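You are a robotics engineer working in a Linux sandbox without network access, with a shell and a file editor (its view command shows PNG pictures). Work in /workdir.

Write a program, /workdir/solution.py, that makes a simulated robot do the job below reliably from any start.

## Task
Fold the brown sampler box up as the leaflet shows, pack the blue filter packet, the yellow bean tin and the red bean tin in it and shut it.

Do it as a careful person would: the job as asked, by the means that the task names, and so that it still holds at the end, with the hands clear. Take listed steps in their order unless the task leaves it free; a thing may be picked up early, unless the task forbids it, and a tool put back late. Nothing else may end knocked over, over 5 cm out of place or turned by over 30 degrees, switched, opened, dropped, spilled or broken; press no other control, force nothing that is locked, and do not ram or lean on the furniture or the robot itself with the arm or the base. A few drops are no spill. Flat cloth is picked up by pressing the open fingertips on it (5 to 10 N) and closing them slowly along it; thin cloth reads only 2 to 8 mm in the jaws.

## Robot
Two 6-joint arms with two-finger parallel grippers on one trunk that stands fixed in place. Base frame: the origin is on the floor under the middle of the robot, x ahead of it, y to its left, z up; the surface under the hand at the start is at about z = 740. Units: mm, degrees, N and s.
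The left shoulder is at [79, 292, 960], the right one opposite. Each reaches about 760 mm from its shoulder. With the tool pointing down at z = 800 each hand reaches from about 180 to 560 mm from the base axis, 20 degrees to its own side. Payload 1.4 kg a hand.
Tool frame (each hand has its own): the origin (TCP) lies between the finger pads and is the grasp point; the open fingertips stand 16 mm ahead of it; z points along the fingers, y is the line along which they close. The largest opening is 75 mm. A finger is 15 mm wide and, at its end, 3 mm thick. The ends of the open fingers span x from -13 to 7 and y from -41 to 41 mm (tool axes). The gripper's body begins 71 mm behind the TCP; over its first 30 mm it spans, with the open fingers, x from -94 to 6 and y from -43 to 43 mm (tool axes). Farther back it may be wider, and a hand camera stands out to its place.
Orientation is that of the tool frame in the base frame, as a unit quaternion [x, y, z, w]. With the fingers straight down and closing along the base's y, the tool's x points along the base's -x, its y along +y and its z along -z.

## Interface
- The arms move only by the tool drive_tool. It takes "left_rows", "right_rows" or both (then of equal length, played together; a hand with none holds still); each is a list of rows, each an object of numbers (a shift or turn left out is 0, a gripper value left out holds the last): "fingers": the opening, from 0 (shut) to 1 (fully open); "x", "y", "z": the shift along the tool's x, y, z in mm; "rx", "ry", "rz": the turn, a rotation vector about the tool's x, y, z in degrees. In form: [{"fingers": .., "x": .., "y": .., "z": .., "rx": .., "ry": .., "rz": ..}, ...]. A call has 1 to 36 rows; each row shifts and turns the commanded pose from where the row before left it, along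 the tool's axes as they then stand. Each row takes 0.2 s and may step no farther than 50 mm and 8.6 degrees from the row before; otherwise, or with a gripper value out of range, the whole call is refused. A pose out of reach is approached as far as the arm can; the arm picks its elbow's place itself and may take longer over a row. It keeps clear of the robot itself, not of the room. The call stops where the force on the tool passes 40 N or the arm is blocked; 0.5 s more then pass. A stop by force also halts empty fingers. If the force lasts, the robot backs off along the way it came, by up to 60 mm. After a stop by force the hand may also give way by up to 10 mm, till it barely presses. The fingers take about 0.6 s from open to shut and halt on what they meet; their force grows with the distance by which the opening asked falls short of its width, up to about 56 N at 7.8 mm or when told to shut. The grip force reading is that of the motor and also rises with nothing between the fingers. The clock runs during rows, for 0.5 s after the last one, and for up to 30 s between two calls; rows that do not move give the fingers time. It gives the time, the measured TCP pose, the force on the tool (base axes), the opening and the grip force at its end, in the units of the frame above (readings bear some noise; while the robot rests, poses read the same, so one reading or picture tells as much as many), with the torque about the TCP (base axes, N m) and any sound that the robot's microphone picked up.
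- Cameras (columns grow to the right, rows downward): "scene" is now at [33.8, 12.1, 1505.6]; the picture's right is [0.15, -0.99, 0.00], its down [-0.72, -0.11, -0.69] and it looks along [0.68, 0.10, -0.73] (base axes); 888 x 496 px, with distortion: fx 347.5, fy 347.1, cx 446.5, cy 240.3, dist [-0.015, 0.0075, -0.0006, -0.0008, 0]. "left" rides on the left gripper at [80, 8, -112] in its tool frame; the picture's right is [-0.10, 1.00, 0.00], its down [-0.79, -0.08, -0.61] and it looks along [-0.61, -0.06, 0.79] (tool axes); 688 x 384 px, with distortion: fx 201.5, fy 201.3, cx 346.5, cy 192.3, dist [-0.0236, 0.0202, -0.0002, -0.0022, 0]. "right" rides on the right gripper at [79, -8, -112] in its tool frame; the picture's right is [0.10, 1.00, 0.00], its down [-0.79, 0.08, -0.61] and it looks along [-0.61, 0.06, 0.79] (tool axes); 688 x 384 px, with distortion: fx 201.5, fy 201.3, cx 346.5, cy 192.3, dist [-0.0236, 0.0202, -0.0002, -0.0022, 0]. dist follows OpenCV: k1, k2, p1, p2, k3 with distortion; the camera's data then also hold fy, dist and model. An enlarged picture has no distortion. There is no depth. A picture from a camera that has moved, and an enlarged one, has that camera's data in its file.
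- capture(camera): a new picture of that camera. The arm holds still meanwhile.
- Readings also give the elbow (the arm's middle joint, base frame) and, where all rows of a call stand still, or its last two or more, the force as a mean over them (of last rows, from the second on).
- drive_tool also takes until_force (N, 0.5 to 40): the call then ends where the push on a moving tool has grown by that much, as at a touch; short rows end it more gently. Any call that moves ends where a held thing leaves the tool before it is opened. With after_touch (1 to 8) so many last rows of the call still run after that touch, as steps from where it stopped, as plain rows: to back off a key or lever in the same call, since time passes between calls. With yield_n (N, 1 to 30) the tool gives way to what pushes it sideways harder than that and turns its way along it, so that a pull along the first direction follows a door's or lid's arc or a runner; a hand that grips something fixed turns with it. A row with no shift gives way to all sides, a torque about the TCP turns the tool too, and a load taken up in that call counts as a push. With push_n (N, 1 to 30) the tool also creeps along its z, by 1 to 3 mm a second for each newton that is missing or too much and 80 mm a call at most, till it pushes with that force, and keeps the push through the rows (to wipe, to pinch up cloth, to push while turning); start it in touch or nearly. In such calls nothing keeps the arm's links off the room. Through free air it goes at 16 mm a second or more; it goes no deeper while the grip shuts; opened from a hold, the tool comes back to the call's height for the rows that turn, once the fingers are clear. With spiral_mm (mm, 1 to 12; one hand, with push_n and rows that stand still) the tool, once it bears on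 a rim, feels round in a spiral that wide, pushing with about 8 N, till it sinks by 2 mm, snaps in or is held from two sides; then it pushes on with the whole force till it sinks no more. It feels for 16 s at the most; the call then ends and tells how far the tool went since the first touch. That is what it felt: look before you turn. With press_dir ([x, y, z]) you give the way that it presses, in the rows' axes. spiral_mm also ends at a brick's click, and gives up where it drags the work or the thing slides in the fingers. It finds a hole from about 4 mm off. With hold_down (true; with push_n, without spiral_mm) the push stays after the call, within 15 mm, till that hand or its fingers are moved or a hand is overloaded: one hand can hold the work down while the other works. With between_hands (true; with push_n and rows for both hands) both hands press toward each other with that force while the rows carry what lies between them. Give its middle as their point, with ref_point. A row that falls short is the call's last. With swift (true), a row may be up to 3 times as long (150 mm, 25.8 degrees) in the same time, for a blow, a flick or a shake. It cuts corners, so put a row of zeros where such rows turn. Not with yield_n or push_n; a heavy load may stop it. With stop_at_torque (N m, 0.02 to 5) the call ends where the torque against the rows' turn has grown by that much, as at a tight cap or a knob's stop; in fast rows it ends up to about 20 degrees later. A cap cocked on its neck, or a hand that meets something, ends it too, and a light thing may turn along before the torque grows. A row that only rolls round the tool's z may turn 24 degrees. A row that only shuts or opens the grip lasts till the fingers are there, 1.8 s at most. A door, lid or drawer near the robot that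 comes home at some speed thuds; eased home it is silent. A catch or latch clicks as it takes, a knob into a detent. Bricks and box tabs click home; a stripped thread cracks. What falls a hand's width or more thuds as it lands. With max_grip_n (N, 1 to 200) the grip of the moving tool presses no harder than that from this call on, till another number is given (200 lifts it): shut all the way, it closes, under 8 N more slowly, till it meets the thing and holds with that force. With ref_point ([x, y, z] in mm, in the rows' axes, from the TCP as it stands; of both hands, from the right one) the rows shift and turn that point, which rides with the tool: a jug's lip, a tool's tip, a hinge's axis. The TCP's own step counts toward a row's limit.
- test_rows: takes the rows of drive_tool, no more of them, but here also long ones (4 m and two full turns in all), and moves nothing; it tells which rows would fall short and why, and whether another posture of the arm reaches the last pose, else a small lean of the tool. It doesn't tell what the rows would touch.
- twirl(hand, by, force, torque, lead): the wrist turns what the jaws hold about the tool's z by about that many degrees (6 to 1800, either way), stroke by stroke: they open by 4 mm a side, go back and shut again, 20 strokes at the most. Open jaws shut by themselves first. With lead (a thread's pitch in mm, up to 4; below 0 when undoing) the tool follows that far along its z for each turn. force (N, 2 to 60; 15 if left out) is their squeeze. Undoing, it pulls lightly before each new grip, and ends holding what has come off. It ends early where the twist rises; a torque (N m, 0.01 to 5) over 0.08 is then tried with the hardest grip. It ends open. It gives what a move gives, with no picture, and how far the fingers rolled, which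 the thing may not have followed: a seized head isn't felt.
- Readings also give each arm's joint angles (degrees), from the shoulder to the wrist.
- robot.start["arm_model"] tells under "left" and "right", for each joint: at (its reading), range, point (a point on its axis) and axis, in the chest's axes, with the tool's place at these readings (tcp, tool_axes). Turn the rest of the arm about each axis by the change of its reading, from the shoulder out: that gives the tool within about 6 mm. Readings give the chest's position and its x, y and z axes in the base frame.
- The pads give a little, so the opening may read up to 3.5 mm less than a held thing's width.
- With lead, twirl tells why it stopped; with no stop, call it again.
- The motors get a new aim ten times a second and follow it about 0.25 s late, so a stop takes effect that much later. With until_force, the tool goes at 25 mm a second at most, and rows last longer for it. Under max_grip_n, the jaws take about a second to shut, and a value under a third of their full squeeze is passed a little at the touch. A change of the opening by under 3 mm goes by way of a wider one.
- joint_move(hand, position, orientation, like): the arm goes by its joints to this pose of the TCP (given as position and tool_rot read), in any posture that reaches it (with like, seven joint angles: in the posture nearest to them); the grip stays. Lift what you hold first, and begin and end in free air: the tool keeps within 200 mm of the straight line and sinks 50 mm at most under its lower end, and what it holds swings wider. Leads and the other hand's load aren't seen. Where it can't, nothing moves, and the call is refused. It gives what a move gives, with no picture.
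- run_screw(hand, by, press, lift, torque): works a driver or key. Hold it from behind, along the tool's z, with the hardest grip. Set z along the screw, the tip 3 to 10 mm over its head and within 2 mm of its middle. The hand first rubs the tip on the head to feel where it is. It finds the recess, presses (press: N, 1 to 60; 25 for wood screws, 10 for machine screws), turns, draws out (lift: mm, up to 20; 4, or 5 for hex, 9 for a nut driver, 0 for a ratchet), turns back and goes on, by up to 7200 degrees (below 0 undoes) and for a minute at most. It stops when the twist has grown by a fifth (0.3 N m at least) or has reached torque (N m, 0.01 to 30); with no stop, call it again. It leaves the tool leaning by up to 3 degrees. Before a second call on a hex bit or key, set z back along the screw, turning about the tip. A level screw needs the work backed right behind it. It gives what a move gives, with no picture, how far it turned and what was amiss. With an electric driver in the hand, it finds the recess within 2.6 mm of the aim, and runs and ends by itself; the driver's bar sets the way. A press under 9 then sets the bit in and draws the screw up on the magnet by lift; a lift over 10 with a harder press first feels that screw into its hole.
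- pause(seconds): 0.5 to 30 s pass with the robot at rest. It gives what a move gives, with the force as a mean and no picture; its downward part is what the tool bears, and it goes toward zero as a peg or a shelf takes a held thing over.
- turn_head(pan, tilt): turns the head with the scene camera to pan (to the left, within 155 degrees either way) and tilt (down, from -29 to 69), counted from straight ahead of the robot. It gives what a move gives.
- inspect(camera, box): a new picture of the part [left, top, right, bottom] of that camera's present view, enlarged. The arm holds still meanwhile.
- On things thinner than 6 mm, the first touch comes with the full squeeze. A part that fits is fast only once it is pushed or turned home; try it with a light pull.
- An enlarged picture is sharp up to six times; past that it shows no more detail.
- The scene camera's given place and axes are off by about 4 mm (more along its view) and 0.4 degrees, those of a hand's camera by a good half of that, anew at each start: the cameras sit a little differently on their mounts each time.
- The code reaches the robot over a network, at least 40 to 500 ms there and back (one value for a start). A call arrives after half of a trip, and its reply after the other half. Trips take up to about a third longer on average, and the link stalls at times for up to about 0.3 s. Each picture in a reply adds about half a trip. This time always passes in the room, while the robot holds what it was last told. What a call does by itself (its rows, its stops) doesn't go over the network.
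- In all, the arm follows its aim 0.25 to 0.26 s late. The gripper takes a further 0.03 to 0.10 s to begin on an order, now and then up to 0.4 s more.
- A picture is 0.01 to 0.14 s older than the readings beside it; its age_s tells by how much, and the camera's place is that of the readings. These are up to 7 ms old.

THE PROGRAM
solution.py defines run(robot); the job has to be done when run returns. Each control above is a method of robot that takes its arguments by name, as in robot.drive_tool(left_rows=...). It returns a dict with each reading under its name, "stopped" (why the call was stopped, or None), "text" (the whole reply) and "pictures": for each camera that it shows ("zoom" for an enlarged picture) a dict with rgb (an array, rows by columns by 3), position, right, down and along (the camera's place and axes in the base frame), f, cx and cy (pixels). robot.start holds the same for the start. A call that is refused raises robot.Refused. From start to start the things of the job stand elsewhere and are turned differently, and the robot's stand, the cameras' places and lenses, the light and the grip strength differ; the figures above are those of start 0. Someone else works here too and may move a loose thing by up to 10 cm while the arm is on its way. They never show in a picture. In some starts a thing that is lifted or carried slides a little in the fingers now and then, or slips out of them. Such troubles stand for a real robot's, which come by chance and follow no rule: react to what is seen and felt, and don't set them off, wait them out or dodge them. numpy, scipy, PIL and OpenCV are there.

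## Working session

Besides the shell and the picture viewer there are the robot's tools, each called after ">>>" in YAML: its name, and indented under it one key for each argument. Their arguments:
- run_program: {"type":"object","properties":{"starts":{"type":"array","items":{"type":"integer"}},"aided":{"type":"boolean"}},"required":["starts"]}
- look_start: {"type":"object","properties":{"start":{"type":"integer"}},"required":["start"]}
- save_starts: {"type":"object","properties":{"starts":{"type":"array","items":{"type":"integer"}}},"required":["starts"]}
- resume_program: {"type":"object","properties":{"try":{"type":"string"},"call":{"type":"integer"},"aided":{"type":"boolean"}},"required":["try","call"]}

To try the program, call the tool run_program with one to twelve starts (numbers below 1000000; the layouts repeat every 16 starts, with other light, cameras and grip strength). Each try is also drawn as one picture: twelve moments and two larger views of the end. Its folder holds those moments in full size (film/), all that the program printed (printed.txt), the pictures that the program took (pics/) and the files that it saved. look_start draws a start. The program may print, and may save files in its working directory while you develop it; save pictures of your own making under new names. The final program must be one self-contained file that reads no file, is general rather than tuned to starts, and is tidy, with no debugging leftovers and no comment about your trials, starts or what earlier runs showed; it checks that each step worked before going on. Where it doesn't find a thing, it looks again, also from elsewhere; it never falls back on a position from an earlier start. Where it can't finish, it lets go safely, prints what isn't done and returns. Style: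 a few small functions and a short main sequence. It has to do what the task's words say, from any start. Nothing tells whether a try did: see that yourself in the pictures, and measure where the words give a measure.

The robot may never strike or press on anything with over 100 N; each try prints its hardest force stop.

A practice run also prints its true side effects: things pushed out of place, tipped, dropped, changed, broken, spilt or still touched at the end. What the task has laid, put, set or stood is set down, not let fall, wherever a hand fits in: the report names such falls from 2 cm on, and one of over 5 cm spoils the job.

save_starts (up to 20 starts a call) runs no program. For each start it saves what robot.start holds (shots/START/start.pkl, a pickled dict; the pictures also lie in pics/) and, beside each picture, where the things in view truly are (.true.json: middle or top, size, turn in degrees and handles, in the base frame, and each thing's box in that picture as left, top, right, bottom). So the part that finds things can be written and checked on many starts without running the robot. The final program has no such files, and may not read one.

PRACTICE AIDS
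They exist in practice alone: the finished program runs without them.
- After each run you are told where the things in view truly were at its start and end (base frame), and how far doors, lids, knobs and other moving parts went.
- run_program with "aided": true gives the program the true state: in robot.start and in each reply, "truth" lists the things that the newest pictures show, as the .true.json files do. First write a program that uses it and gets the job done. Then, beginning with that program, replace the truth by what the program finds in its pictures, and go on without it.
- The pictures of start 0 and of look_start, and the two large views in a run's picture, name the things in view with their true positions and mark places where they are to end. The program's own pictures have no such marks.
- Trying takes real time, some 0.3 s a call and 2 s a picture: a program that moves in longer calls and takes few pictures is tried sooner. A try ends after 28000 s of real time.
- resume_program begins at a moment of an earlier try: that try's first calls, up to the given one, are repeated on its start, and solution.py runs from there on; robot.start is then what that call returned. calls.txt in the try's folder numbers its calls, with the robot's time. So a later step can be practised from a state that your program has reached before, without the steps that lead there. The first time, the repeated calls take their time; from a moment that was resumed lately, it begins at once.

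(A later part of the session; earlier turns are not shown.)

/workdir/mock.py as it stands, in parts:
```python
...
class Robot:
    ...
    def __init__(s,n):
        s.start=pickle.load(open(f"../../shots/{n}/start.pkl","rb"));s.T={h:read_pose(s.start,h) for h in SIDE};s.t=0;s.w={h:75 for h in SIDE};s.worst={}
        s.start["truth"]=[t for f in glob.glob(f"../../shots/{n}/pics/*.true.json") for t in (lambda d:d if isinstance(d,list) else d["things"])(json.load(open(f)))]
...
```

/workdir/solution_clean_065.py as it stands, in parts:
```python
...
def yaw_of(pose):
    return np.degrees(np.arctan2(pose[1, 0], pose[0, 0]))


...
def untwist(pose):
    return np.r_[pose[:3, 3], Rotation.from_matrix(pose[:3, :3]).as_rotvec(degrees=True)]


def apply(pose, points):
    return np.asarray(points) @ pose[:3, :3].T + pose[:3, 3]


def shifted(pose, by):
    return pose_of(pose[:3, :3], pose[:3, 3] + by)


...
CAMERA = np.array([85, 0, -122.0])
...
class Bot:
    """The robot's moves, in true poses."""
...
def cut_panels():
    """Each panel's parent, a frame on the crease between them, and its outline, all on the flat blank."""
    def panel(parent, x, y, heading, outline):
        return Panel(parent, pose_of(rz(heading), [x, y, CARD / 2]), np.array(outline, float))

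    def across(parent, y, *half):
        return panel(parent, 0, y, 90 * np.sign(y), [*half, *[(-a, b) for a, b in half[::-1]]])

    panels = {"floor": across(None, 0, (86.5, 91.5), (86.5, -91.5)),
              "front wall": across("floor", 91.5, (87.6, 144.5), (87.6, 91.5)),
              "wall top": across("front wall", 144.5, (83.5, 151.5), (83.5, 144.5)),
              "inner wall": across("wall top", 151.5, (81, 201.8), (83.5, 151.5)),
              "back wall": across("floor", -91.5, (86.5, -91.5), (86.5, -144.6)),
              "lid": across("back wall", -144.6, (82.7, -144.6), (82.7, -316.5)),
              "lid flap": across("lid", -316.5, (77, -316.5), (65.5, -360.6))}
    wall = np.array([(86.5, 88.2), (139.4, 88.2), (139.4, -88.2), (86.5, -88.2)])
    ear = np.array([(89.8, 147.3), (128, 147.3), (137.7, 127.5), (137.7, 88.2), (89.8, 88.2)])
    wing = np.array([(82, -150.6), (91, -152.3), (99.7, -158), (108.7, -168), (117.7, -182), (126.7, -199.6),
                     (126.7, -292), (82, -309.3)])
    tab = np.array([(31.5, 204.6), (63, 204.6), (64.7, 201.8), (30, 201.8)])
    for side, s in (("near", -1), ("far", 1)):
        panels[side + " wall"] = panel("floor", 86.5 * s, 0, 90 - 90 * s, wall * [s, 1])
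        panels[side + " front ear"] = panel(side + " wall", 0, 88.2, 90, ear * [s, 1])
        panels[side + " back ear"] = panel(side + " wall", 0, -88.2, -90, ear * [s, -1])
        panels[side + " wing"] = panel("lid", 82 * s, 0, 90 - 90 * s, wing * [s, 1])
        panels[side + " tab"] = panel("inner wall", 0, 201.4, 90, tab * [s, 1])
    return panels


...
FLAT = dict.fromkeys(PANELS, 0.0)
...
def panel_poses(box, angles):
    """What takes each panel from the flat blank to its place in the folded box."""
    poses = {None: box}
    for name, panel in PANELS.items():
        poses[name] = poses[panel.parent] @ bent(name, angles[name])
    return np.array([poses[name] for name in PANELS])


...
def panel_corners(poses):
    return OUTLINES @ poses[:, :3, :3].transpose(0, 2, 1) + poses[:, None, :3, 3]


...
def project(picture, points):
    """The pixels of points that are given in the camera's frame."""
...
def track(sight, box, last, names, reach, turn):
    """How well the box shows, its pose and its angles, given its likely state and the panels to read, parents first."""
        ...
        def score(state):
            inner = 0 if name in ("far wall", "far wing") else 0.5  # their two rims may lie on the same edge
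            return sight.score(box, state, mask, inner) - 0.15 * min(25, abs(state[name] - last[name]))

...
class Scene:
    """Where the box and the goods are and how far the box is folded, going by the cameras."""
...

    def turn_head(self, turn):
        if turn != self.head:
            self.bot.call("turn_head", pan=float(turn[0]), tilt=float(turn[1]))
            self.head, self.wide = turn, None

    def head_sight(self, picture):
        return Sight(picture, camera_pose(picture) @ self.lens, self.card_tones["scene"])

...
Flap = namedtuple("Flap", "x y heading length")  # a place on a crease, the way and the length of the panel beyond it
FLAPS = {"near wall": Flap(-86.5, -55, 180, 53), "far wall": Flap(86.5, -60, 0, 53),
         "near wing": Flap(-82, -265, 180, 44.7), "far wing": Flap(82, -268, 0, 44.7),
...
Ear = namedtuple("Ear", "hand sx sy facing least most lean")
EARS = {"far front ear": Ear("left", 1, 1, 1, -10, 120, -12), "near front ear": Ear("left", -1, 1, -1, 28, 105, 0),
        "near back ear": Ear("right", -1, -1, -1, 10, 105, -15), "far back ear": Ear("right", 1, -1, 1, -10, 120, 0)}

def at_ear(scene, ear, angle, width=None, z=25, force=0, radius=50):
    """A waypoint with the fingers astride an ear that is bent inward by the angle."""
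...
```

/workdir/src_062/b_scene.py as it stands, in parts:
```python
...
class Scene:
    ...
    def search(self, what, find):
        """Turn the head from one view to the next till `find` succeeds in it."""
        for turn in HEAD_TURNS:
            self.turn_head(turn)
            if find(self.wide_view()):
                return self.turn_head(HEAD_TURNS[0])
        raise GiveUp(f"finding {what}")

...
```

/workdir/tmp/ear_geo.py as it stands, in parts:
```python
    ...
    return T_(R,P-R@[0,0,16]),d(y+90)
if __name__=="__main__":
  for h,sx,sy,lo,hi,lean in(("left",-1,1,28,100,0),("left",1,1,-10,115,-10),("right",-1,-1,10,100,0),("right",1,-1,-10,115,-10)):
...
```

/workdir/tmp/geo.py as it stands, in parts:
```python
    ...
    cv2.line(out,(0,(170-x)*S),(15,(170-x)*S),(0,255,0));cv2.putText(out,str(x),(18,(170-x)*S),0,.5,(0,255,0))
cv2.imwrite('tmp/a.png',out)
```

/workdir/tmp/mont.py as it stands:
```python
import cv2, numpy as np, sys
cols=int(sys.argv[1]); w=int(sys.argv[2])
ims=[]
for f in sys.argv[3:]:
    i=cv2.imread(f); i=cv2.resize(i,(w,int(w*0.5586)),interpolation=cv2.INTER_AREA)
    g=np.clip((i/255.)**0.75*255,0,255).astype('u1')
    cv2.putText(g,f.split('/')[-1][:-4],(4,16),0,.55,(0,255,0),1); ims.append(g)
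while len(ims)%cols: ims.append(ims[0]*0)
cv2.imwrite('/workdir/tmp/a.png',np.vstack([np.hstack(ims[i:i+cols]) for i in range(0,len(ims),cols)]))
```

```bash
cd /workdir && cat > tmp/recal2.py <<'E'
import sys,pickle,json,glob,numpy as np
from PIL import Image
sys.path.insert(0,'.')
import solution_clean_065 as S
from solution_clean_065 import *
np.set_printoptions(precision=1,suppress=True,linewidth=200)
def load(f):
    p=json.load(open(f[:-3]+'json'));p['rgb']=np.array(Image.open(f).convert('RGB'));return p
def replay(run,n,verbose=True):
    d=f'runs/{run}_start{n}/pics/'
    fs=[f for f in sorted(glob.glob(d+'*.png')) if '/000_' not in f]
    start=pickle.load(open(f'shots/{n}/start.pkl','rb'))
    class R: pass
    r=R();r.start=start
    bot=Bot(r);bot.go=lambda **k:None
    def call(control,**k):
        if control=='turn_head': return
        f=fs.pop(0);return dict(pictures={('zoom' if control=='inspect' else k['camera']):load(f)})
    bot.call=call
    ls=least_squares
    def spy(f,x,**k):
        o=ls(f,x,**k);m=o.fun[:-15].reshape(-1,6)
        if verbose: print(len(m),norm(m[:,:3],axis=1),norm(m[:,3:],axis=1),o.x)
        return o
    S.least_squares=spy
    sc=Scene(bot);print(sc.box[:3,3],yaw_of(sc.box),untwist(sc.lens),sc.near,sc.far,sc.home[:3,3])
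    return bot,sc,d
if __name__=='__main__':
    bot,sc,d=replay('065',167)
    ang=FLAT|{'near wall':94,'far wall':85,'near front ear':-40,'near back ear':-40,'far back ear':-35,'far front ear':65,'inner wall':16,'wall top':4}
    box=sc.home
    for k in (310,330,343,356,369,382,395):
        s=sc.head_sight(load(d+'%d_zoom.png'%k))
        q,box,ang=track(s,box,ang,['near wall','far wall','far front ear','far back ear','inner wall'],40,6)
        print(k,'%.2f'%q,box[:2,3],'%.1f'%yaw_of(box),{a:round(float(b)) for a,b in ang.items() if abs(b)>1})
    wide=load(d+'224_scene.png');s=sc.head_sight(wide)
    im=cv2.imread('runs/065_start167/film/10_606s.png');K=5
    im=cv2.resize(im,None,fx=K,fy=K,interpolation=cv2.INTER_CUBIC)
    def px(P): return ((project(wide,apply(s.from_base,P))+.5)*640/888+[0,(400-640/888*496)/2])*K
    for poly in panel_corners(panel_poses(box,ang)): cv2.polylines(im,[px(poly).astype('i4')],True,(0,255,0),1)
    sc.box=box
    A=at_ear(sc,EARS['far front ear'],147,None,32,2.3,66);T=shifted(A.pose,box[:3,:3]@[7,-5,1.5])
    for y in(-8.5,8.5): cv2.polylines(im,[px(apply(T,[[-13,y,16],[7,y,16],[7,y,-20]])).astype('i4')],False,(0,0,255),2)
    cv2.circle(im,tuple(px(apply(T,CAMERA)).astype(int).tolist()),10,(255,0,0),2)
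    cv2.imwrite('tmp/a.png',im[400:1400,1200:2500])
E
python3 tmp/recal2.py
```

```text
6 [ 1.5  4.9  2.7  3.6 75.8  2.7] [ 1.   4.9  1.   1.6 35.9  1.8] [ -0.3  -2.    1.4  -4.3   1.1   3.  -12.3  -4.7  -6.7   2.8  -2.7  -4.1   0.    0.1  -0. ]
12 [0.6 1.3 1.4 3.7 1.6 3.9 1.6 2.3 2.6 1.6 1.7 2.5] [3.1 1.  4.2 2.6 4.  1.3 1.4 1.8 2.9 1.4 3.4 2.3] [ -0.   -0.8  -0.6  -3.2   1.    3.2 -16.   -0.7  -5.5   1.2   0.2  -5.1  -0.2  -0.2  -0. ]
12 [0.6 1.3 1.5 3.8 1.6 3.6 2.1 2.4 2.9 1.7 1.3 2.5] [3.2 1.  4.2 2.8 4.  1.1 1.9 1.8 2.9 1.4 3.1 2.2] [  0.   -0.7  -0.6  -3.2   1.1   3.2 -16.   -0.5  -5.6   1.2   0.2  -5.1  -0.2  -0.2  -0. ]
12 [1.  0.9 0.5 2.  2.2 1.7 1.8 3.9 2.  1.1 3.3 7.9] [2.8 1.8 2.4 0.4 1.9 2.4 1.8 2.7 1.2 2.3 4.8 4.7] [ 0.7 -0.9 -0.1 -1.1  1.6 -2.4 -1.9 -1.4 -4.4 -3.6  0.7  2.2  0.1 -0.3 -0. ]
12 [1.9 0.7 0.6 2.4 2.7 1.6 1.5 3.2 2.4 0.7 3.3 1.4] [4.5 1.1 2.5 0.7 2.  2.9 1.2 2.3 0.9 2.5 4.9 2.4] [ 0.6 -0.6 -0.  -1.4  1.6 -2.4 -2.5 -1.1 -2.5 -3.8  0.8  2.5  0.1 -0.3 -0. ]
12 [0.7 0.6 0.9 1.9 2.8 1.  1.2 4.1 2.1 1.  3.1 1.7] [2.4 1.3 2.3 0.5 2.1 3.  1.4 2.7 0.7 2.1 4.5 2.8] [ 0.6 -1.  -0.2 -0.8  1.6 -2.4 -1.6 -0.8 -5.  -3.6  0.8  2.3  0.  -0.3 -0. ]
[ 454.  -243.6  740. ] -16.516967829769758 [ 2.5 11.7  4.6  0.6 -0.2  0.1] 262 622 [385. -95. 740.]
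310 0.74 [378.1 -97.9] 0.7 {'wall top': 4, 'inner wall': 17, 'near wall': 92, 'near front ear': -40, 'near back ear': -40, 'far wall': 94, 'far front ear': -36, 'far back ear': -36}
330 0.75 [378.3 -97.8] 0.6 {'wall top': 3, 'inner wall': 18, 'near wall': 92, 'near front ear': -40, 'near back ear': -40, 'far wall': 83, 'far front ear': 61, 'far back ear': -36}
343 0.73 [378.3 -97.6] 0.6 {'wall top': 5, 'inner wall': 16, 'near wall': 92, 'near front ear': -40, 'near back ear': -40, 'far wall': 83, 'far front ear': 64, 'far back ear': -36}
356 0.75 [378.2 -97.5] 0.6 {'wall top': 3, 'inner wall': 18, 'near wall': 92, 'near front ear': -40, 'near back ear': -40, 'far wall': 83, 'far front ear': 64, 'far back ear': -36}
369 0.75 [378.3 -97.4] 0.6 {'wall top': 3, 'inner wall': 18, 'near wall': 92, 'near front ear': -40, 'near back ear': -40, 'far wall': 83, 'far front ear': 61, 'far back ear': -36}
382 0.76 [378.6 -97.3] 0.6 {'wall top': -3, 'inner wall': 23, 'near wall': 92, 'near front ear': -40, 'near back ear': -40, 'far wall': 83, 'far front ear': 66, 'far back ear': -35}
395 0.74 [378.4 -97.1] 0.6 {'wall top': 5, 'inner wall': 16, 'near wall': 92, 'near front ear': -40, 'near back ear': -40, 'far wall': 83, 'far front ear': 66, 'far back ear': -36}
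```

View /workdir/tmp/a.png

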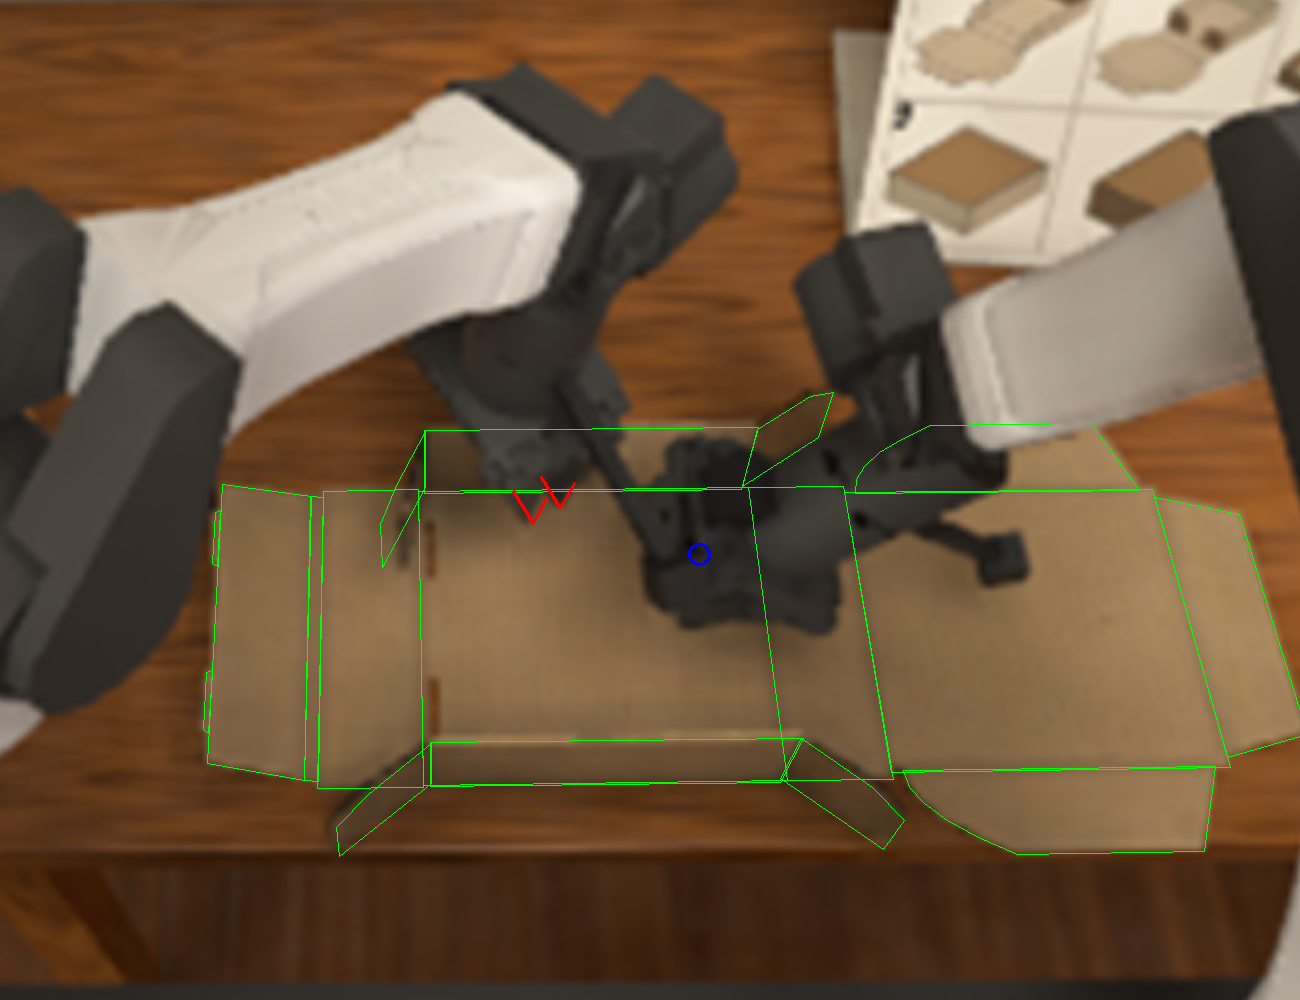

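```bash
cd /workdir && ls runs/065_start154/film; P=runs/065_start154/pics; python3 tmp/mont.py 2 900 $P/365_zoom.png $P/395_zoom.png $P/422_zoom.png $P/450_zoom.png $P/478_zoom.png runs/065_start154/film/10_*; tail -n 112 runs/065_start154/calls.txt | awk '{printf "%s:%.1f:%s ", $1,$2-p,substr($4,1,5); p=$2}'; echo; grep -A60 "STEP locking the front wall 0" runs/064_start105/log.txt | cut -c1-160 | head -62
```

```text
00_0s.png
01_30s.png
02_58s.png
03_91s.png
04_117s.png
05_166s.png
06_209s.png
07_302s.png
08_395s.png
09_550s.png
10_643s.png
11_725s.png
321:549.9:joint 322:0.2:inspe 323:1.7:joint 324:0.2:inspe 325:1.6:drive 326:1.1:drive 327:0.8:drive 328:0.9:drive 329:3.3:drive 330:2.9:drive 331:2.3:drive 332:2.0:drive 333:1.2:drive 334:3.1:drive 335:2.6:drive 336:1.3:drive 337:1.4:drive 338:1.1:drive 339:1.5:drive 340:1.2:drive 341:0.9:drive 342:1.1:drive 343:1.7:drive 344:1.4:drive 345:1.3:drive 346:1.1:drive 347:2.5:drive 348:3.8:drive 349:0.8:drive 350:1.9:joint 351:0.2:inspe 352:1.8:joint 353:0.1:inspe 354:1.9:drive 355:1.3:drive 356:1.0:drive 357:0.9:drive 358:1.1:drive 359:5.8:drive 360:3.5:drive 361:2.1:drive 362:1.5:drive 363:0.9:drive 364:1.2:drive 365:1.3:drive 366:1.3:drive 367:0.8:drive 368:1.1:drive 369:1.8:drive 370:1.3:drive 371:0.8:drive 372:1.1:drive 373:1.9:drive 374:3.3:drive 375:0.9:drive 376:1.8:joint 377:0.2:inspe 378:1.8:joint 379:0.1:inspe 380:1.6:drive 381:1.2:drive 382:0.8:drive 383:0.9:drive 384:1.1:drive 385:5.6:drive 386:3.7:drive 387:2.1:drive 388:1.4:drive 389:1.5:drive 390:1.1:drive 391:1.3:drive 392:1.3:drive 393:0.9:drive 394:1.1:drive 395:2.1:drive 396:1.3:drive 397:0.9:drive 398:1.1:drive 399:1.8:drive 400:2.8:drive 401:0.9:drive 402:1.9:joint 403:0.2:inspe 404:1.7:joint 405:0.3:inspe 406:1.6:drive 407:1.3:drive 408:0.9:drive 409:0.8:drive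 410:1.1:drive 411:5.7:drive 412:3.7:drive 413:2.4:drive 414:1.4:drive 415:1.4:drive 416:0.9:drive 417:1.1:drive 418:1.8:drive 419:1.2:drive 420:0.9:drive 421:1.1:drive 422:1.8:drive 423:1.3:drive 424:1.4:drive 425:1.0:drive 426:2.1:drive 427:3.1:drive 428:0.9:drive 429:1.8:joint 430:0.2:inspe 431:2.9:drive 432:1.3:joint 
358 STEP locking the front wall 0 t 585 real 879 cpu 18
360   LOC q 0.80 moved 0.0 err [ 0.4  0.1 -0.1]
361    .roll_front:8 l tip [ -0.8 215.1   6.5] e [-0.8  1.5 -0.8] 0.4 F [-2 -1  2] w 0.0 g 43.7
362    .roll_front:9 l tip [ -0.  214.1   1.3] e [-0.   0.6  2. ] 0.2 F [0 1 4] w 0.0 g 43.7
363    .roll_front:9 l tip [  0.4 213.1   1.7] e [ 0.4 -0.5  4.4] 0.8 F [0 3 5] w 0.0 g 44.0
364    .raise_front:4 l tip [ -0.9 169.2  42.7] e [-0.9  3.3 -4.5] 0.8 F [ 0  1 -4] w 0.0 g 44.1
365    .raise_front:8 l tip [  0.9 145.3  61.1] e [ 0.9  1.1 -0.1] 0.6 F [0 1 2] w 20.3 g 0.0
366    .start_top:2 l tip [-1.2 96.8 57.7] e [-1.2  1.6  0.4] 0.3 F [-2  4  4] w 20.1 g 0.1
367     PEEK nw=90 fw=86 F=86 T=12 I=28
368    .start_top:3 l tip [ 0.5 86.5 50.1] e [ 0.5 -0.5  1.1] 0.7 F [-1  4 12] w 24.9 g 2.9
369     PEEK nw=90 fw=85 F=91 T=46 I=38
370    .bend_top:3 l tip [ 1.1 83.5 46.5] e [ 1.1 -2.4  6.9] 1.7 F [-2  6 18] w 24.9 g 4.8
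371     PEEK nw=90 fw=86 F=91 T=60 I=38
372    .catch_inner_wall:3 l tip [ 2.3 75.2 22.7] e [ 2.3 -1.4  0. ] 0.8 F [-3  3  3] w 34.9 g 1.7
373     PEEK nw=90 fw=89 F=89 T=91 I=49
374    .latch_front:6 l tip [ 2.6 85.1 19. ] e [ 2.6 -2.9  2.3] 1.0 F [ 2 -2  4] w 12.7 g 17.2
375     PEEK nw=90 fw=89 F=90 T=72 I=101
376    .latch_front:11 l tip [ 2.5 86.8 19. ] e [ 2.5 -1.2  2.3] 0.4 F [1 0 3] w 8.3 g 51.2
377     PEEK nw=90 fw=88 F=90 T=71 I=109
378    .latch_front:16 l tip [ 2.9 87.1 16. ] e [ 2.9 -0.9  2.2] 0.5 F [-1  1  7] w 9.4 g 5.6
379     PEEK nw=90 fw=89 F=90 T=79 I=101
380   TEXT ['heard: click, click']
380    .latch_front:16 l tip [ 3.3 86.6 10.2] e [ 3.3 -1.4 -0.5] 0.8 F [ 1 -1 14] w 9.4 g 11.7
381     PEEK nw=90 fw=89 F=90 T=81 I=99
382    .latch_front:19 l tip [ 0.3 90.3 92.4] e [ 0.3 -0.7 -2.6] 0.1 F [ 0 -1 -1] w 45.3 g 0.0
383     PEEK nw=90 fw=89 F=90 T=81 I=98
384    .park:3 l tip [  0.2  90.9 108.4] e [ 0.2 -0.1 -1.6] 0.1 F [ 0  0 -2] w 45.3 g 0.0
386   SEE F=89 T=82 I=99 nw=89 nfe=88 nbe=-22 fw=88 ffe=87 fbe=-13 | q 0.79 true F 90 T 81 I 98 | [371.  -85.4] -0 moved [-0.  -0.3  0. ] err [ 0.4 -0.2 -0.1]
386 STEP folding the near back ear 0 t 621 real 949 cpu 19
388   LOC q 0.79 moved 0.1 err [ 0.4 -0.1 -0.1]
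389    .hold_front:8 l tip [33.1 88.1 21.2] e [-1.9  0.1  1.2] 0.5 F [-3  1  0] w 8.6 g 57.4
390    .hold_front:11 l tip [34.9 87.1 24.3] e [-0.1 -0.9  4.3] 0.4 F [-3  1 25] w 8.6 g 56.8
391    .let_go:11 r tip [ -21.6 -150.2  119.8] e [-1.8 -3.2 -1.8] 0.7 F [ 1  0 -2] w 0.1 g 43.9
393   LOC q 0.79 moved 0.3 err [ 0.4  0.2 -0. ]
394    .turn_ear:11 r tip [-104.5 -134.4   25.2] e [0.6 0.2 0.2] 0.4 F [ 0 -1  1] w 38.2 g 0.0
395    .turn_ear:20 r tip [-61.8 -41.7  24.4] e [ 0.3  0.6 -0.6] 1.2 F [5 1 0] w 16.3 g 4.8
397    .turn_ear:22 r tip [-42.  -84.5  36.2] e [-0.5  1.3  0.2] 0.6 F [ 2  0 -2] w 15.0 g 0.0
398    .turn_ear:26 r tip [-37.2 -84.9  93.8] e [-0.7  0.7 -1.2] 0.2 F [-1  0 -1] w 20.0 g 0.0
399    .park:3 r tip [-37.5 -84.8 108.2] e [-0.9  0.8 -1.8] 0.4 F [-2  0 -1] w 20.0 g 0.1
401   SEE F=89 T=82 I=99 nw=88 nfe=88 nbe=88 fw=88 ffe=87 fbe=-13 | q 0.74 true nw 89 nbe 87 | [368.3 -82.8] -2 moved [-2.7  2.2 -1.7] err [0.7 0.4 0.2]
401 HOOK ear slip
401 STEP folding the far back ear 0 t 658 real 1025 cpu 19
403   LOC q 0.73 moved 0.2 err [0.8 0.3 0.3]
404    .turn_ear:11 r tip [  97.8 -136.6   27.9] e [0.2 0.4 2.9] 0.3 F [-1  1  1] w 37.9 g 0.0
404   INSET -8
405    .turn_ear:20 r tip [ 43.6 -65.1  25.2] e [2.4 1.9 0.2] 0.5 F [ 0 -1  1] w 12.4 g 0.6
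406     PEEK {'far back ear': 112.0, 'far wall': 88.9}
407    .turn_ear:20 r tip [ 46.1 -43.3  27.6] e [ 6.4  2.7 -0.4] 1.1 F [3 1 0] w 17.5 g 0.4
408     PEEK {'far back ear': 134.6, 'far wall': 88.9}
409    .turn_ear:20 r tip [ 56.  -26.6  33.2] e [7.6 2.9 1.2] 2.0 F [ 0 -1  0] w 17.4 g 0.0
410     PEEK {'far back ear': 152.5, 'far wall': 88.9}
412    .turn_ear:22 r tip [ 42.  -85.3  35.2] e [ 0.5  0.5 -0.8] 0.3 F [-4  0  0] w 17.4 g 0.1
413    .turn_ear:26 r tip [ 36.3 -86.   92.3] e [-0.2 -0.4 -2.7] 0.1 F [-2 -1 -2] w 20.3 g 0.1
414    .park:3 r tip [ 36.1 -86.6 107.6] e [-0.5 -1.  -2.4] 0.1 F [-2 -1 -2] w 20.3 g 0.1
416   SEE F=89 T=82 I=99 nw=88 nfe=88 nbe=88 fw=90 ffe=87 fbe=91 | q 0.77 true fw 89 fbe 91 | [369.3 -82.8] -2 moved [0.8 0.1 0.3] err [0.6 0.3 0.6]
417    .let_go:11 l tip [ 14.4 134.1 143.5] e [ 1.2 -1.7 -1.5] 0.3 F [ 4 -2  0] w 34.2 g 0.0
```

View /workdir/tmp/a.png

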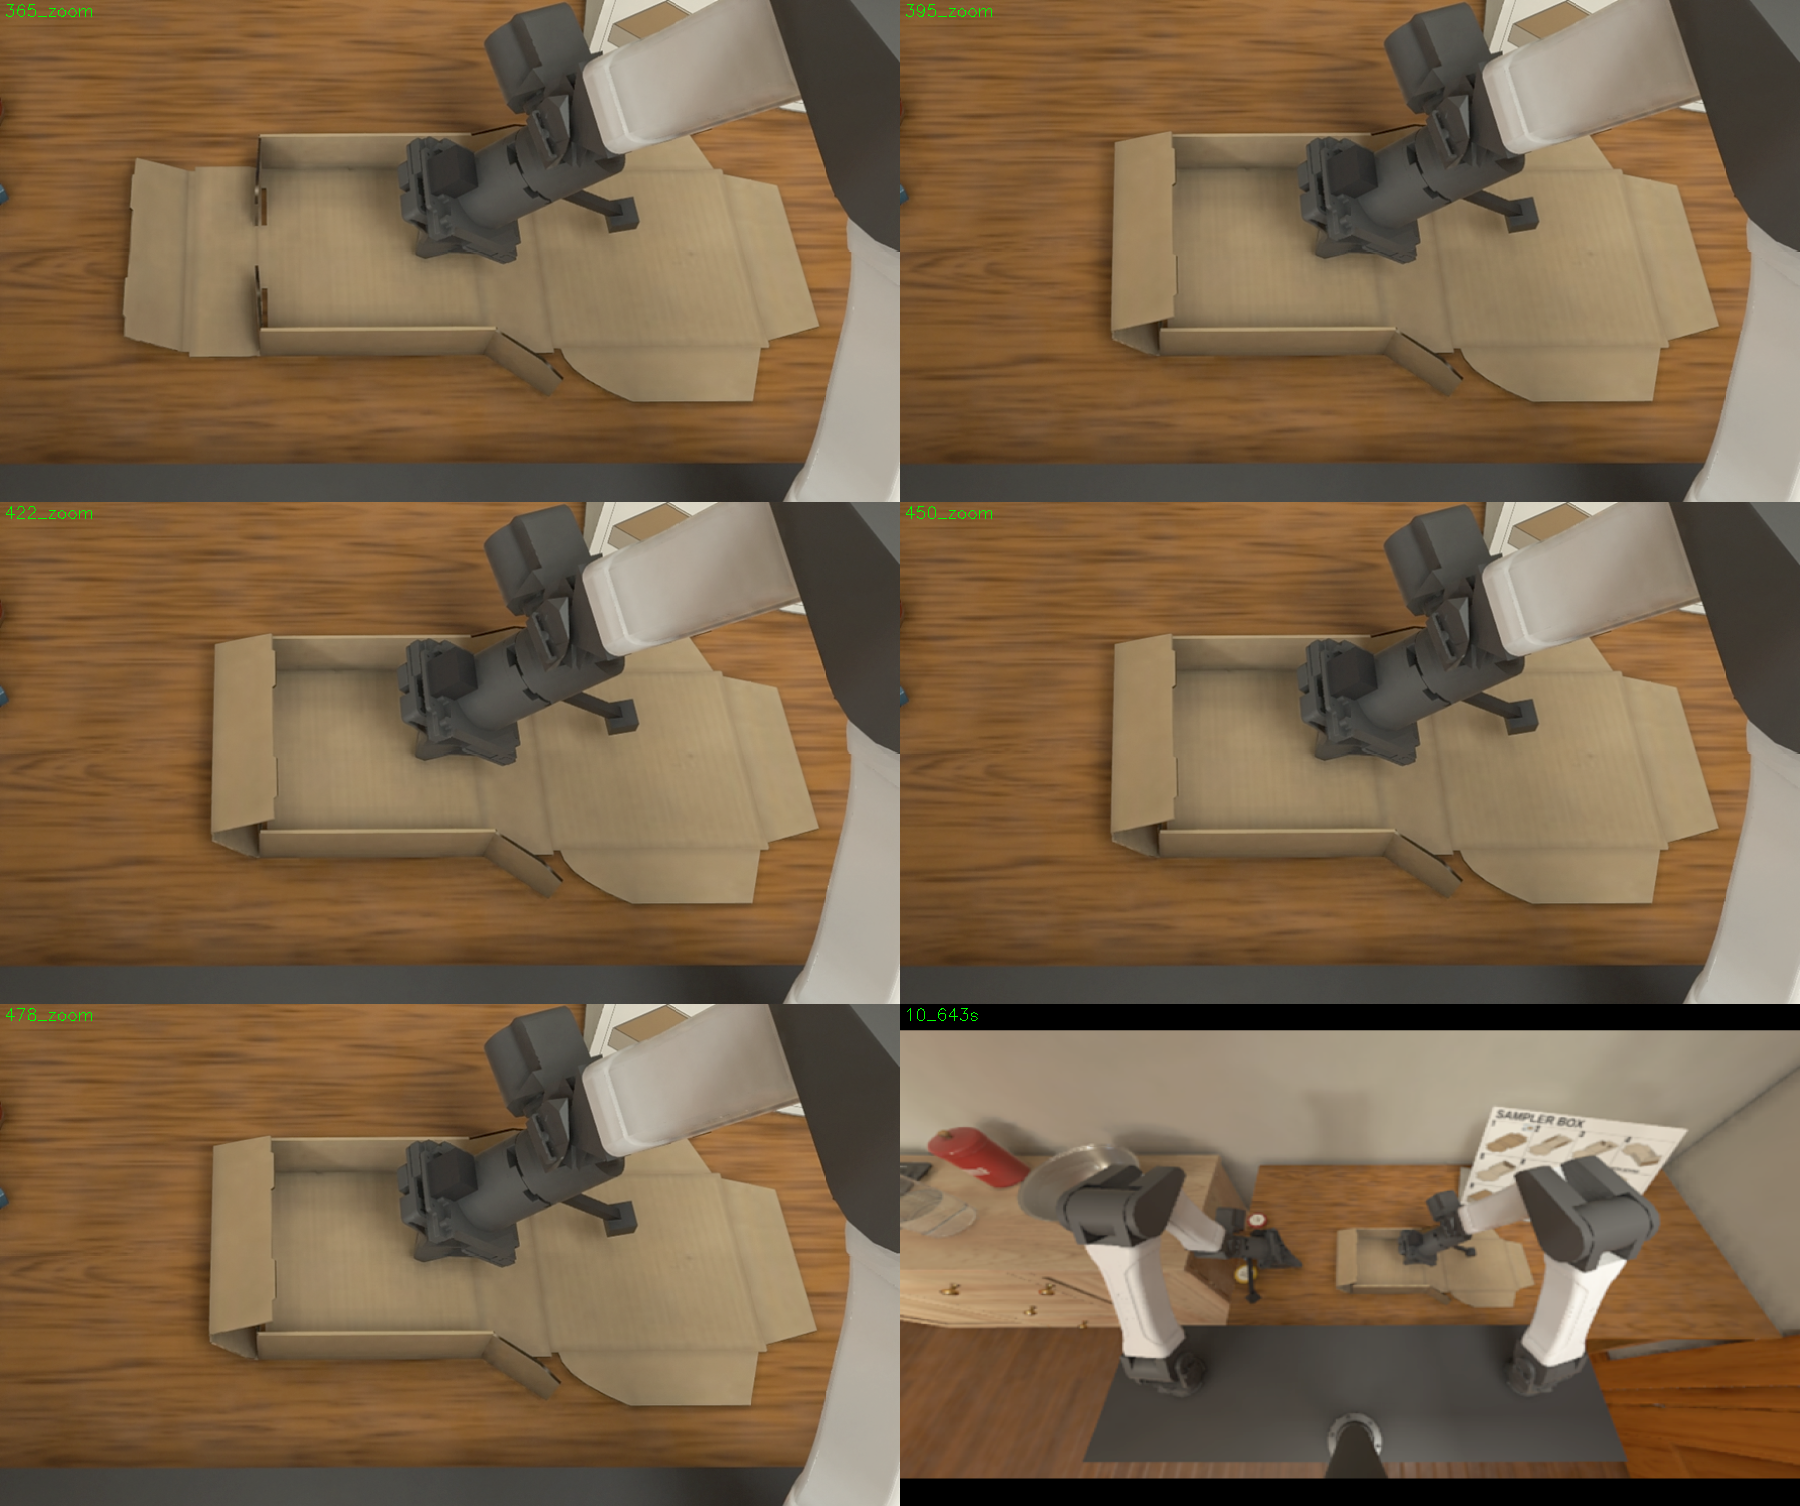

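```bash
cd /workdir && cat runs/065_start154/printed.txt | head -20; cat > tmp/r154.py <<'E'
import sys;sys.path.insert(0,'tmp')
from recal2 import *
bot,sc,d=replay('065',154)
ang=FLAT|{'near wall':90,'far wall':90,'near front ear':88,'near back ear':-40,'far back ear':-15,'far front ear':88,'inner wall':16,'wall top':4}
box=sc.home
for k in (365,395,422,450,478):
    s=sc.head_sight(load(d+'%d_zoom.png'%k))
    q,box,ang=track(s,box,ang,['near wall','far wall','far back ear','near back ear']+(['far front ear','near front ear','inner wall'] if k==365 else ['front wall']),40,6)
    print(k,'%.2f'%q,box[:2,3],'%.1f'%yaw_of(box),{a:round(float(b)) for a,b in ang.items() if abs(b)>1})
a=[cv2.imread(d+'%d_zoom.png'%k)[100:390,90:330] for k in(365,395,478)]
cv2.imwrite('tmp/a.png',cv2.resize(np.hstack(a),None,fx=2.6,fy=2.6,interpolation=cv2.INTER_CUBIC))
E
python3 tmp/r154.py; echo; for f in runs/06[14]_*/log.txt runs/05[0-9]_*/log.txt; do python3 - $f <<'E'
import sys,re
L=open(sys.argv[1]).read().split('\n')
try: i=next(i for i,l in enumerate(L) if 'STEP locking the front wall 0' in l)
except StopIteration: sys.exit()
out=[]
for j in range(i,min(i+45,len(L)-1)):
    l=L[j]
    if 'STEP' in l and j>i: break
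    if 'PEEK' in L[j+1] and re.search(r'bend_top|catch_inner|latch_front:6|start_top:3',l): out.append(re.search(r'\.(\w)',l)[1]+re.search(r'e (\[.*?\])',l)[1].replace('  ',' ')+' '+' '.join(x.split('=')[1] for x in L[j+1].split()[2:]))
if out: print(sys.argv[1][5:-8],' | '.join(out))
E
done
```

```text
Not done: locking the front wall, and all that comes after it
9 [ 3.5  3.3  6.9  2.   2.4 27.7  2.9  2.2  4.1] [ 3.   1.6 11.1  2.3  1.3 12.3  3.2  3.5  2.6] [-0.2 -1.9  1.6 -1.5 -0.6 -0.1 -5.1 -5.8 -7.4  3.1  2.9 -4.6  0.1  0.1 -0. ]
12 [2.6 5.9 2.1 5.6 2.1 2.3 2.5 0.4 0.9 2.  2.8 2.9] [ 2.5  2.7  1.9 10.3  2.   1.4  2.6  0.4  1.6  2.8  2.6  2.5] [-0.1 -1.8  1.2 -1.  -0.6  0.1 -5.1 -4.9 -6.2  3.4  4.1 -3.4  0.  -0.1 -0. ]
12 [2.8 5.9 2.  5.6 2.3 2.5 3.1 0.3 0.9 1.7 2.8 3. ] [ 2.3  2.6  1.9 10.5  1.8  1.5  3.3  0.5  1.7  2.3  2.7  2.7] [-0.1 -1.8  1.2 -0.9 -0.6  0.1 -5.1 -4.9 -6.5  3.4  4.1 -3.5  0.  -0.1 -0. ]
12 [1.5 2.4 0.8 1.7 1.  1.4 0.9 1.8 1.8 3.  1.  1.7] [2.9 5.3 1.  2.6 2.2 1.1 4.1 3.9 2.  3.2 2.  2.4] [ -0.   -1.    0.1  -3.3   1.5  -0.4 -18.4  -0.6  -1.5  -1.3  -0.3  -0.   -0.2   0.1  -0. ]
12 [2.1 1.9 1.8 2.  0.4 1.5 1.1 1.4 1.7 2.7 0.8 1.9] [3.1 2.6 1.5 3.2 1.8 1.3 3.9 4.3 1.9 2.6 2.2 2.5] [ -0.1  -1.3   0.2  -3.1   1.5  -0.5 -18.5  -0.1  -2.6  -1.6  -0.2  -0.2  -0.1   0.1  -0. ]
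12 [2.  2.1 1.9 2.  0.7 1.6 1.  1.3 1.8 2.7 0.7 1.7] [2.9 3.1 1.6 3.3 2.1 1.3 3.8 4.4 1.9 2.5 2.1 2.3] [ -0.1  -1.3   0.2  -3.1   1.5  -0.5 -18.5  -0.2  -2.9  -1.7  -0.3  -0.2  -0.1   0.1  -0. ]
[ 307.3 -266.2  740. ] -24.226971246379257 [ 4.2 13.5  8.4  0.6 -0.3  0.2] 193 523 [363. -95. 740.]
365 0.83 [356.1 -87.6] 0.3 {'wall top': 7, 'inner wall': 24, 'near wall': 91, 'near front ear': 87, 'near back ear': -37, 'far wall': 89, 'far front ear': 89, 'far back ear': -12}
395 0.84 [356.2 -87.5] 0.3 {'front wall': 50, 'wall top': 49, 'inner wall': 56, 'near wall': 91, 'near front ear': 87, 'near back ear': -38, 'far wall': 89, 'far front ear': 89, 'far back ear': -11}
422 0.83 [356.2 -87.5] 0.3 {'front wall': 50, 'wall top': 49, 'inner wall': 57, 'near wall': 91, 'near front ear': 87, 'near back ear': -38, 'far wall': 89, 'far front ear': 89, 'far back ear': -11}
450 0.83 [356.3 -87.2] 0.3 {'front wall': 50, 'wall top': 46, 'inner wall': 60, 'near wall': 91, 'near front ear': 87, 'near back ear': -37, 'far wall': 89, 'far front ear': 89, 'far back ear': -11}
478 0.83 [356.4 -85.8] 0.3 {'front wall': 50, 'wall top': 46, 'inner wall': 60, 'near wall': 91, 'near front ear': 87, 'near back ear': -37, 'far wall': 89, 'far front ear': 89, 'far back ear': -11}

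064_start104 s[-0.2 -0.1 -0.9] 85 86 91 63 24 | b[ 0.5 -0.4 7.3] 86 86 91 67 24 | c[ 1.2 -2.3 2.1] 89 89 89 86 50 | l[ 1.6 -1.  3.9] 90 90 90 69 111
064_start105 s[ 0.5 -0.5 1.1] 90 85 91 46 38 | b[ 1.1 -2.4 6.9] 90 86 91 60 38 | c[ 2.3 -1.4 0. ] 90 89 89 91 49 | l[ 2.6 -2.9 2.3] 90 89 90 72 101
064_start151 s[-0.1 0.6 -0.4] 87 87 91 60 19 | b[0.4 0.2 2.3] 89 89 91 90 21 | b[-0. -2.1 2.5] 90 90 90 98 38 | l[ 1.3 -4.6 5.3] 90 90 90 73 99
064_start23 s[-0.6 0.3 1.2] 88 82 91 48 31 | b[-0.3 -2.  7.4] 88 83 91 53 41 | c[ 2.1 -4.3 -2.9] 90 90 88 96 45 | l[ 3.5 -3.9 -0.3] 90 90 90 70 107
064_start96 s[1.3 1.8 0.3] 88 88 91 57 22 | b[ 1.2 -1.  5.3] 88 88 91 75 22 | c[ 1.2 -2.5 3.4] 90 90 90 97 36 | l[ 3. -5.1 5.1] 90 90 90 77 91
054_start34 s[0.8 0.8 2.5] 87 86 91 38 20
054_start35 s[0.6 0.2 1.7] 92 86 91 39 34
054_start36 s[0.4 1.3 1.1] 92 92 91 48 17
054_start37 s[ 0.8 -0.2 2.7] 89 86 91 36 26
054_start40 s[0.8 3.6 2.3] 88 88 91 36 23
054_start41 s[1.7 2.1 2. ] 92 90 91 50 25
054_start42 s[ 0.5 1.9 -0.1] 87 85 92 66 18
054_start47 s[-0.3 1.2 1.6] 90 89 91 45 17
055_start48 s[0.6 3.3 1.1] 88 86 91 51 18 | b[ 0.5 -0.2 6.9] 88 86 91 70 20 | b[ 1. -0.4 1.5] 88 88 87 80 56 | l[ 0.8 -2.1 2.4] 89 89 90 71 102
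055_start49 s[0.9 0.7 2.1] 91 89 91 42 27 | b[ 0.4 -0.2 1.1] 91 89 90 88 27 | b[ 2.4 -2.1 1.3] 91 90 88 97 44 | l[ 3.2 -3.4 4.7] 91 90 90 71 101
055_start50 s[ 1.5 -0.  0.2] 92 92 91 45 37 | b[ 0.9 -0.4 -0.1] 91 91 90 88 36 | b[ 0.4 -0.2 0.6] 91 91 89 96 41 | l[ 1.9 -4.1 3.5] 91 91 90 72 100
055_start51 s[ 0.3 2.6 -0.3] 91 92 91 50 19 | b[0. 0.4 2.6] 91 92 91 85 20 | b[-0. -1.4 2.6] 91 91 90 98 36 | l[-0.1 -0.2 1.1] 91 91 90 69 109
055_start52 s[ 1.2 3.8 -0.1] 92 90 91 53 18 | b[1.9 3.2 5. ] 91 90 91 83 13 | b[0. 0. 0.] 91 91 91 88 15
055_start53 s[-0.2 0.8 2.3] 92 92 91 42 22 | b[-1.4 -0.2 0.5] 91 91 90 91 24 | b[-0.9 -2.4 2.6] 91 91 90 98 33 | l[-0.5 -2.9 2.2] 91 91 89 73 100
055_start54 s[1.7 0.1 2.6] 91 89 91 43 28 | b[ 1.3 -1.  2. ] 91 90 90 92 28 | b[ 1.8 -2.2 1.9] 91 90 88 97 39
055_start56 s[1.6 3.9 0.1] 89 89 91 52 22 | b[2.1 3.1 5.5] 89 89 91 79 16 | b[0. 0. 0.] 89 89 91 63 16
055_start57 s[1.6 3.2 0.6] 91 85 91 58 12 | b[2.3 3. 7. ] 91 85 92 71 10 | b[ 2.4 -1.2 2.2] 91 87 88 69 69 | l[ 3.6 -2.6 1.4] 91 88 90 70 106
055_start58 s[ 0.3 1.7 -0.2] 87 91 91 54 30 | b[ 0.6 -0.9 5.6] 87 91 91 66 31 | b[ 1. -0.6 0.4] 89 91 89 87 50 | l[ 1.7 -0.9 3.5] 90 91 90 68 112
055_start60 s[-0.2 -0.1 1.1] 92 92 91 43 30 | b[-0.2 -0.8 0.5] 91 91 90 90 31 | b[-1.9 -0.2 1.5] 91 91 88 96 39 | l[ 0.4 -4.9 4.6] 91 91 90 73 97
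056_start61 s[ 0.4 -1.1 3.6] 92 92 91 30 36 | b[-0.6 -2.5 2.2] 92 92 89 74 36 | b[ 0.2 -2.7 2.3] 91 91 90 97 38 | l[ 2.1 -6.2 6.2] 91 91 89 80 86
056_start62 s[ 0.1 -0.  1.6] 90 88 91 48 31 | b[-0.4 -0.4 0.2] 90 90 90 92 31 | b[-0.5 -0.9 2.1] 90 90 88 96 39
056_start63 s[-0.1 -0.4 -0.3] 89 85 91 59 26 | b[-1.7 0.1 -0.4] 90 90 88 94 37 | b[-2.3 -0.1 1.2] 90 90 88 90 48 | l[-1.9 -3.8 2.2] 90 89 90 74 96
056_start64 s[ 0.1 1. -0.9] 91 91 91 64 23 | b[0.8 0. 4.4] 92 92 91 81 23 | b[ 0.2 -0.3 2.6] 91 91 90 98 38 | l[ 1.7 -4.4 5.8] 91 91 90 78 90
056_start65 s[-0.1 0.7 -1.5] 90 87 91 62 22 | b[ 1.3 -0.1 5.6] 90 87 91 73 22 | c[ 0.9 -2.5 3.5] 90 90 90 98 37
056_start66 s[0.1 1.2 1.2] 92 92 91 40 36 | b[-0.7 0.4 -0.5] 91 91 90 92 34 | b[-0.6 -0.2 1.7] 91 91 89 96 38
056_start67 s[ 0.5 0.6 -0.2] 91 90 91 61 18 | b[ 0.6 -1.6 3.1] 91 91 91 88 18 | b[ 0.1 -3.4 4.8] 91 91 90 99 35
056_start68 s[ 0.1 0.3 -0.6] 91 92 91 55 26 | b[ 1.3 -0.5 3.8] 91 92 91 81 25 | b[-1.1 -1.2 2.2] 91 91 90 98 37
056_start69 s[-0.2 -0.4 1.4] 92 92 91 43 30 | b[-0.9 -1.  4.3] 92 92 90 68 34 | c[ 1. -2.6 1.6] 91 91 89 97 38 | l[ 1.9 -2.6 3.1] 91 91 90 69 111
056_start70 s[ 0.4 -1. -0.8] 92 89 91 51 35 | b[-0.4 0.7 -1.5] 91 89 89 92 35 | b[-0.2 -1.9 0.5] 91 90 90 97 40 | l[ 0.6 -3.5 4.2] 91 89 90 71 103
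056_start75 s[ 0.4 -0.7 0.9] 88 90 91 56 30 | b[ 0.8 -1.  5.6] 88 90 91 74 30 | c[ 0.5 -3.3 2.8] 90 90 90 96 39 | l[ 0.8 -4.1 5.8] 89 90 90 72 98
056_start91 s[2.1 1.8 2.4] 92 92 91 52 22 | b[1.9 0.2 4.9] 92 92 91 86 22 | c[ 1.1 -3.4 2.9] 91 91 90 98 37 | l[ 2.7 -4.7 5.2] 91 91 90 76 92
058_start109 s[0.8 0.5 0.6] 92 92 91 51 26 | b[ 0. -0.1 0.2] 92 91 91 91 26 | b[-0.2 -1.7 3.4] 91 91 90 98 37 | l[-0.6 -0.1 1.4] 91 91 90 70 108
058_start110 s[ 1.1 -0.3 1.4] 92 88 90 54 18 | b[0.7 0.5 0.5] 91 90 90 97 18 | b[-0.2 -1.4 4.6] 91 90 90 98 32 | l[ 2.1 -4.5 3.9] 91 90 90 78 90
058_start111 s[ 0.3 4.6 -0.4] 91 87 91 72 12 | b[1.4 0.4 6.8] 91 88 91 79 13 | c[ 1.3 -1.8 3.5] 91 90 90 98 35 | l[ 3.1 -0.8 6.1] 91 88 90 72 108
058_start112 s[0.9 2.2 0.1] 92 91 91 57 27 | b[1.4 0.5 4.6] 92 92 91 78 27 | c[ 1.1 -0.9 2.3] 91 91 90 97 37 | l[ 2. -1.8 3.4] 91 91 90 71 102
058_start116 s[ 0.4 1.5 -0.6] 92 92 91 63 8 | b[0.7 0.7 2.2] 91 92 91 95 8 | b[-0.6 -1.2 3.5] 91 91 91 99 35 | l[ 2.4 -5.7 5.3] 91 91 90 70 111
058_start120 s[ 1.4 -0.2 1.1] 87 87 91 52 39 | b[-0.  0.2 -1.2] 89 89 88 93 38 | b[-0.9 -0.6 1.1] 90 90 88 93 44 | l[ 1.1 -3.4 4.1] 90 90 90 70 104
058_start124 s[ 0.4 -1.3 3.1] 91 90 91 31 38 | b[ 0.2 -2.5 3. ] 91 90 88 78 37 | b[-1.2 -1.6 2.5] 91 90 88 97 40 | l[ 1.2 -5.8 4.9] 91 90 90 74 98
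```

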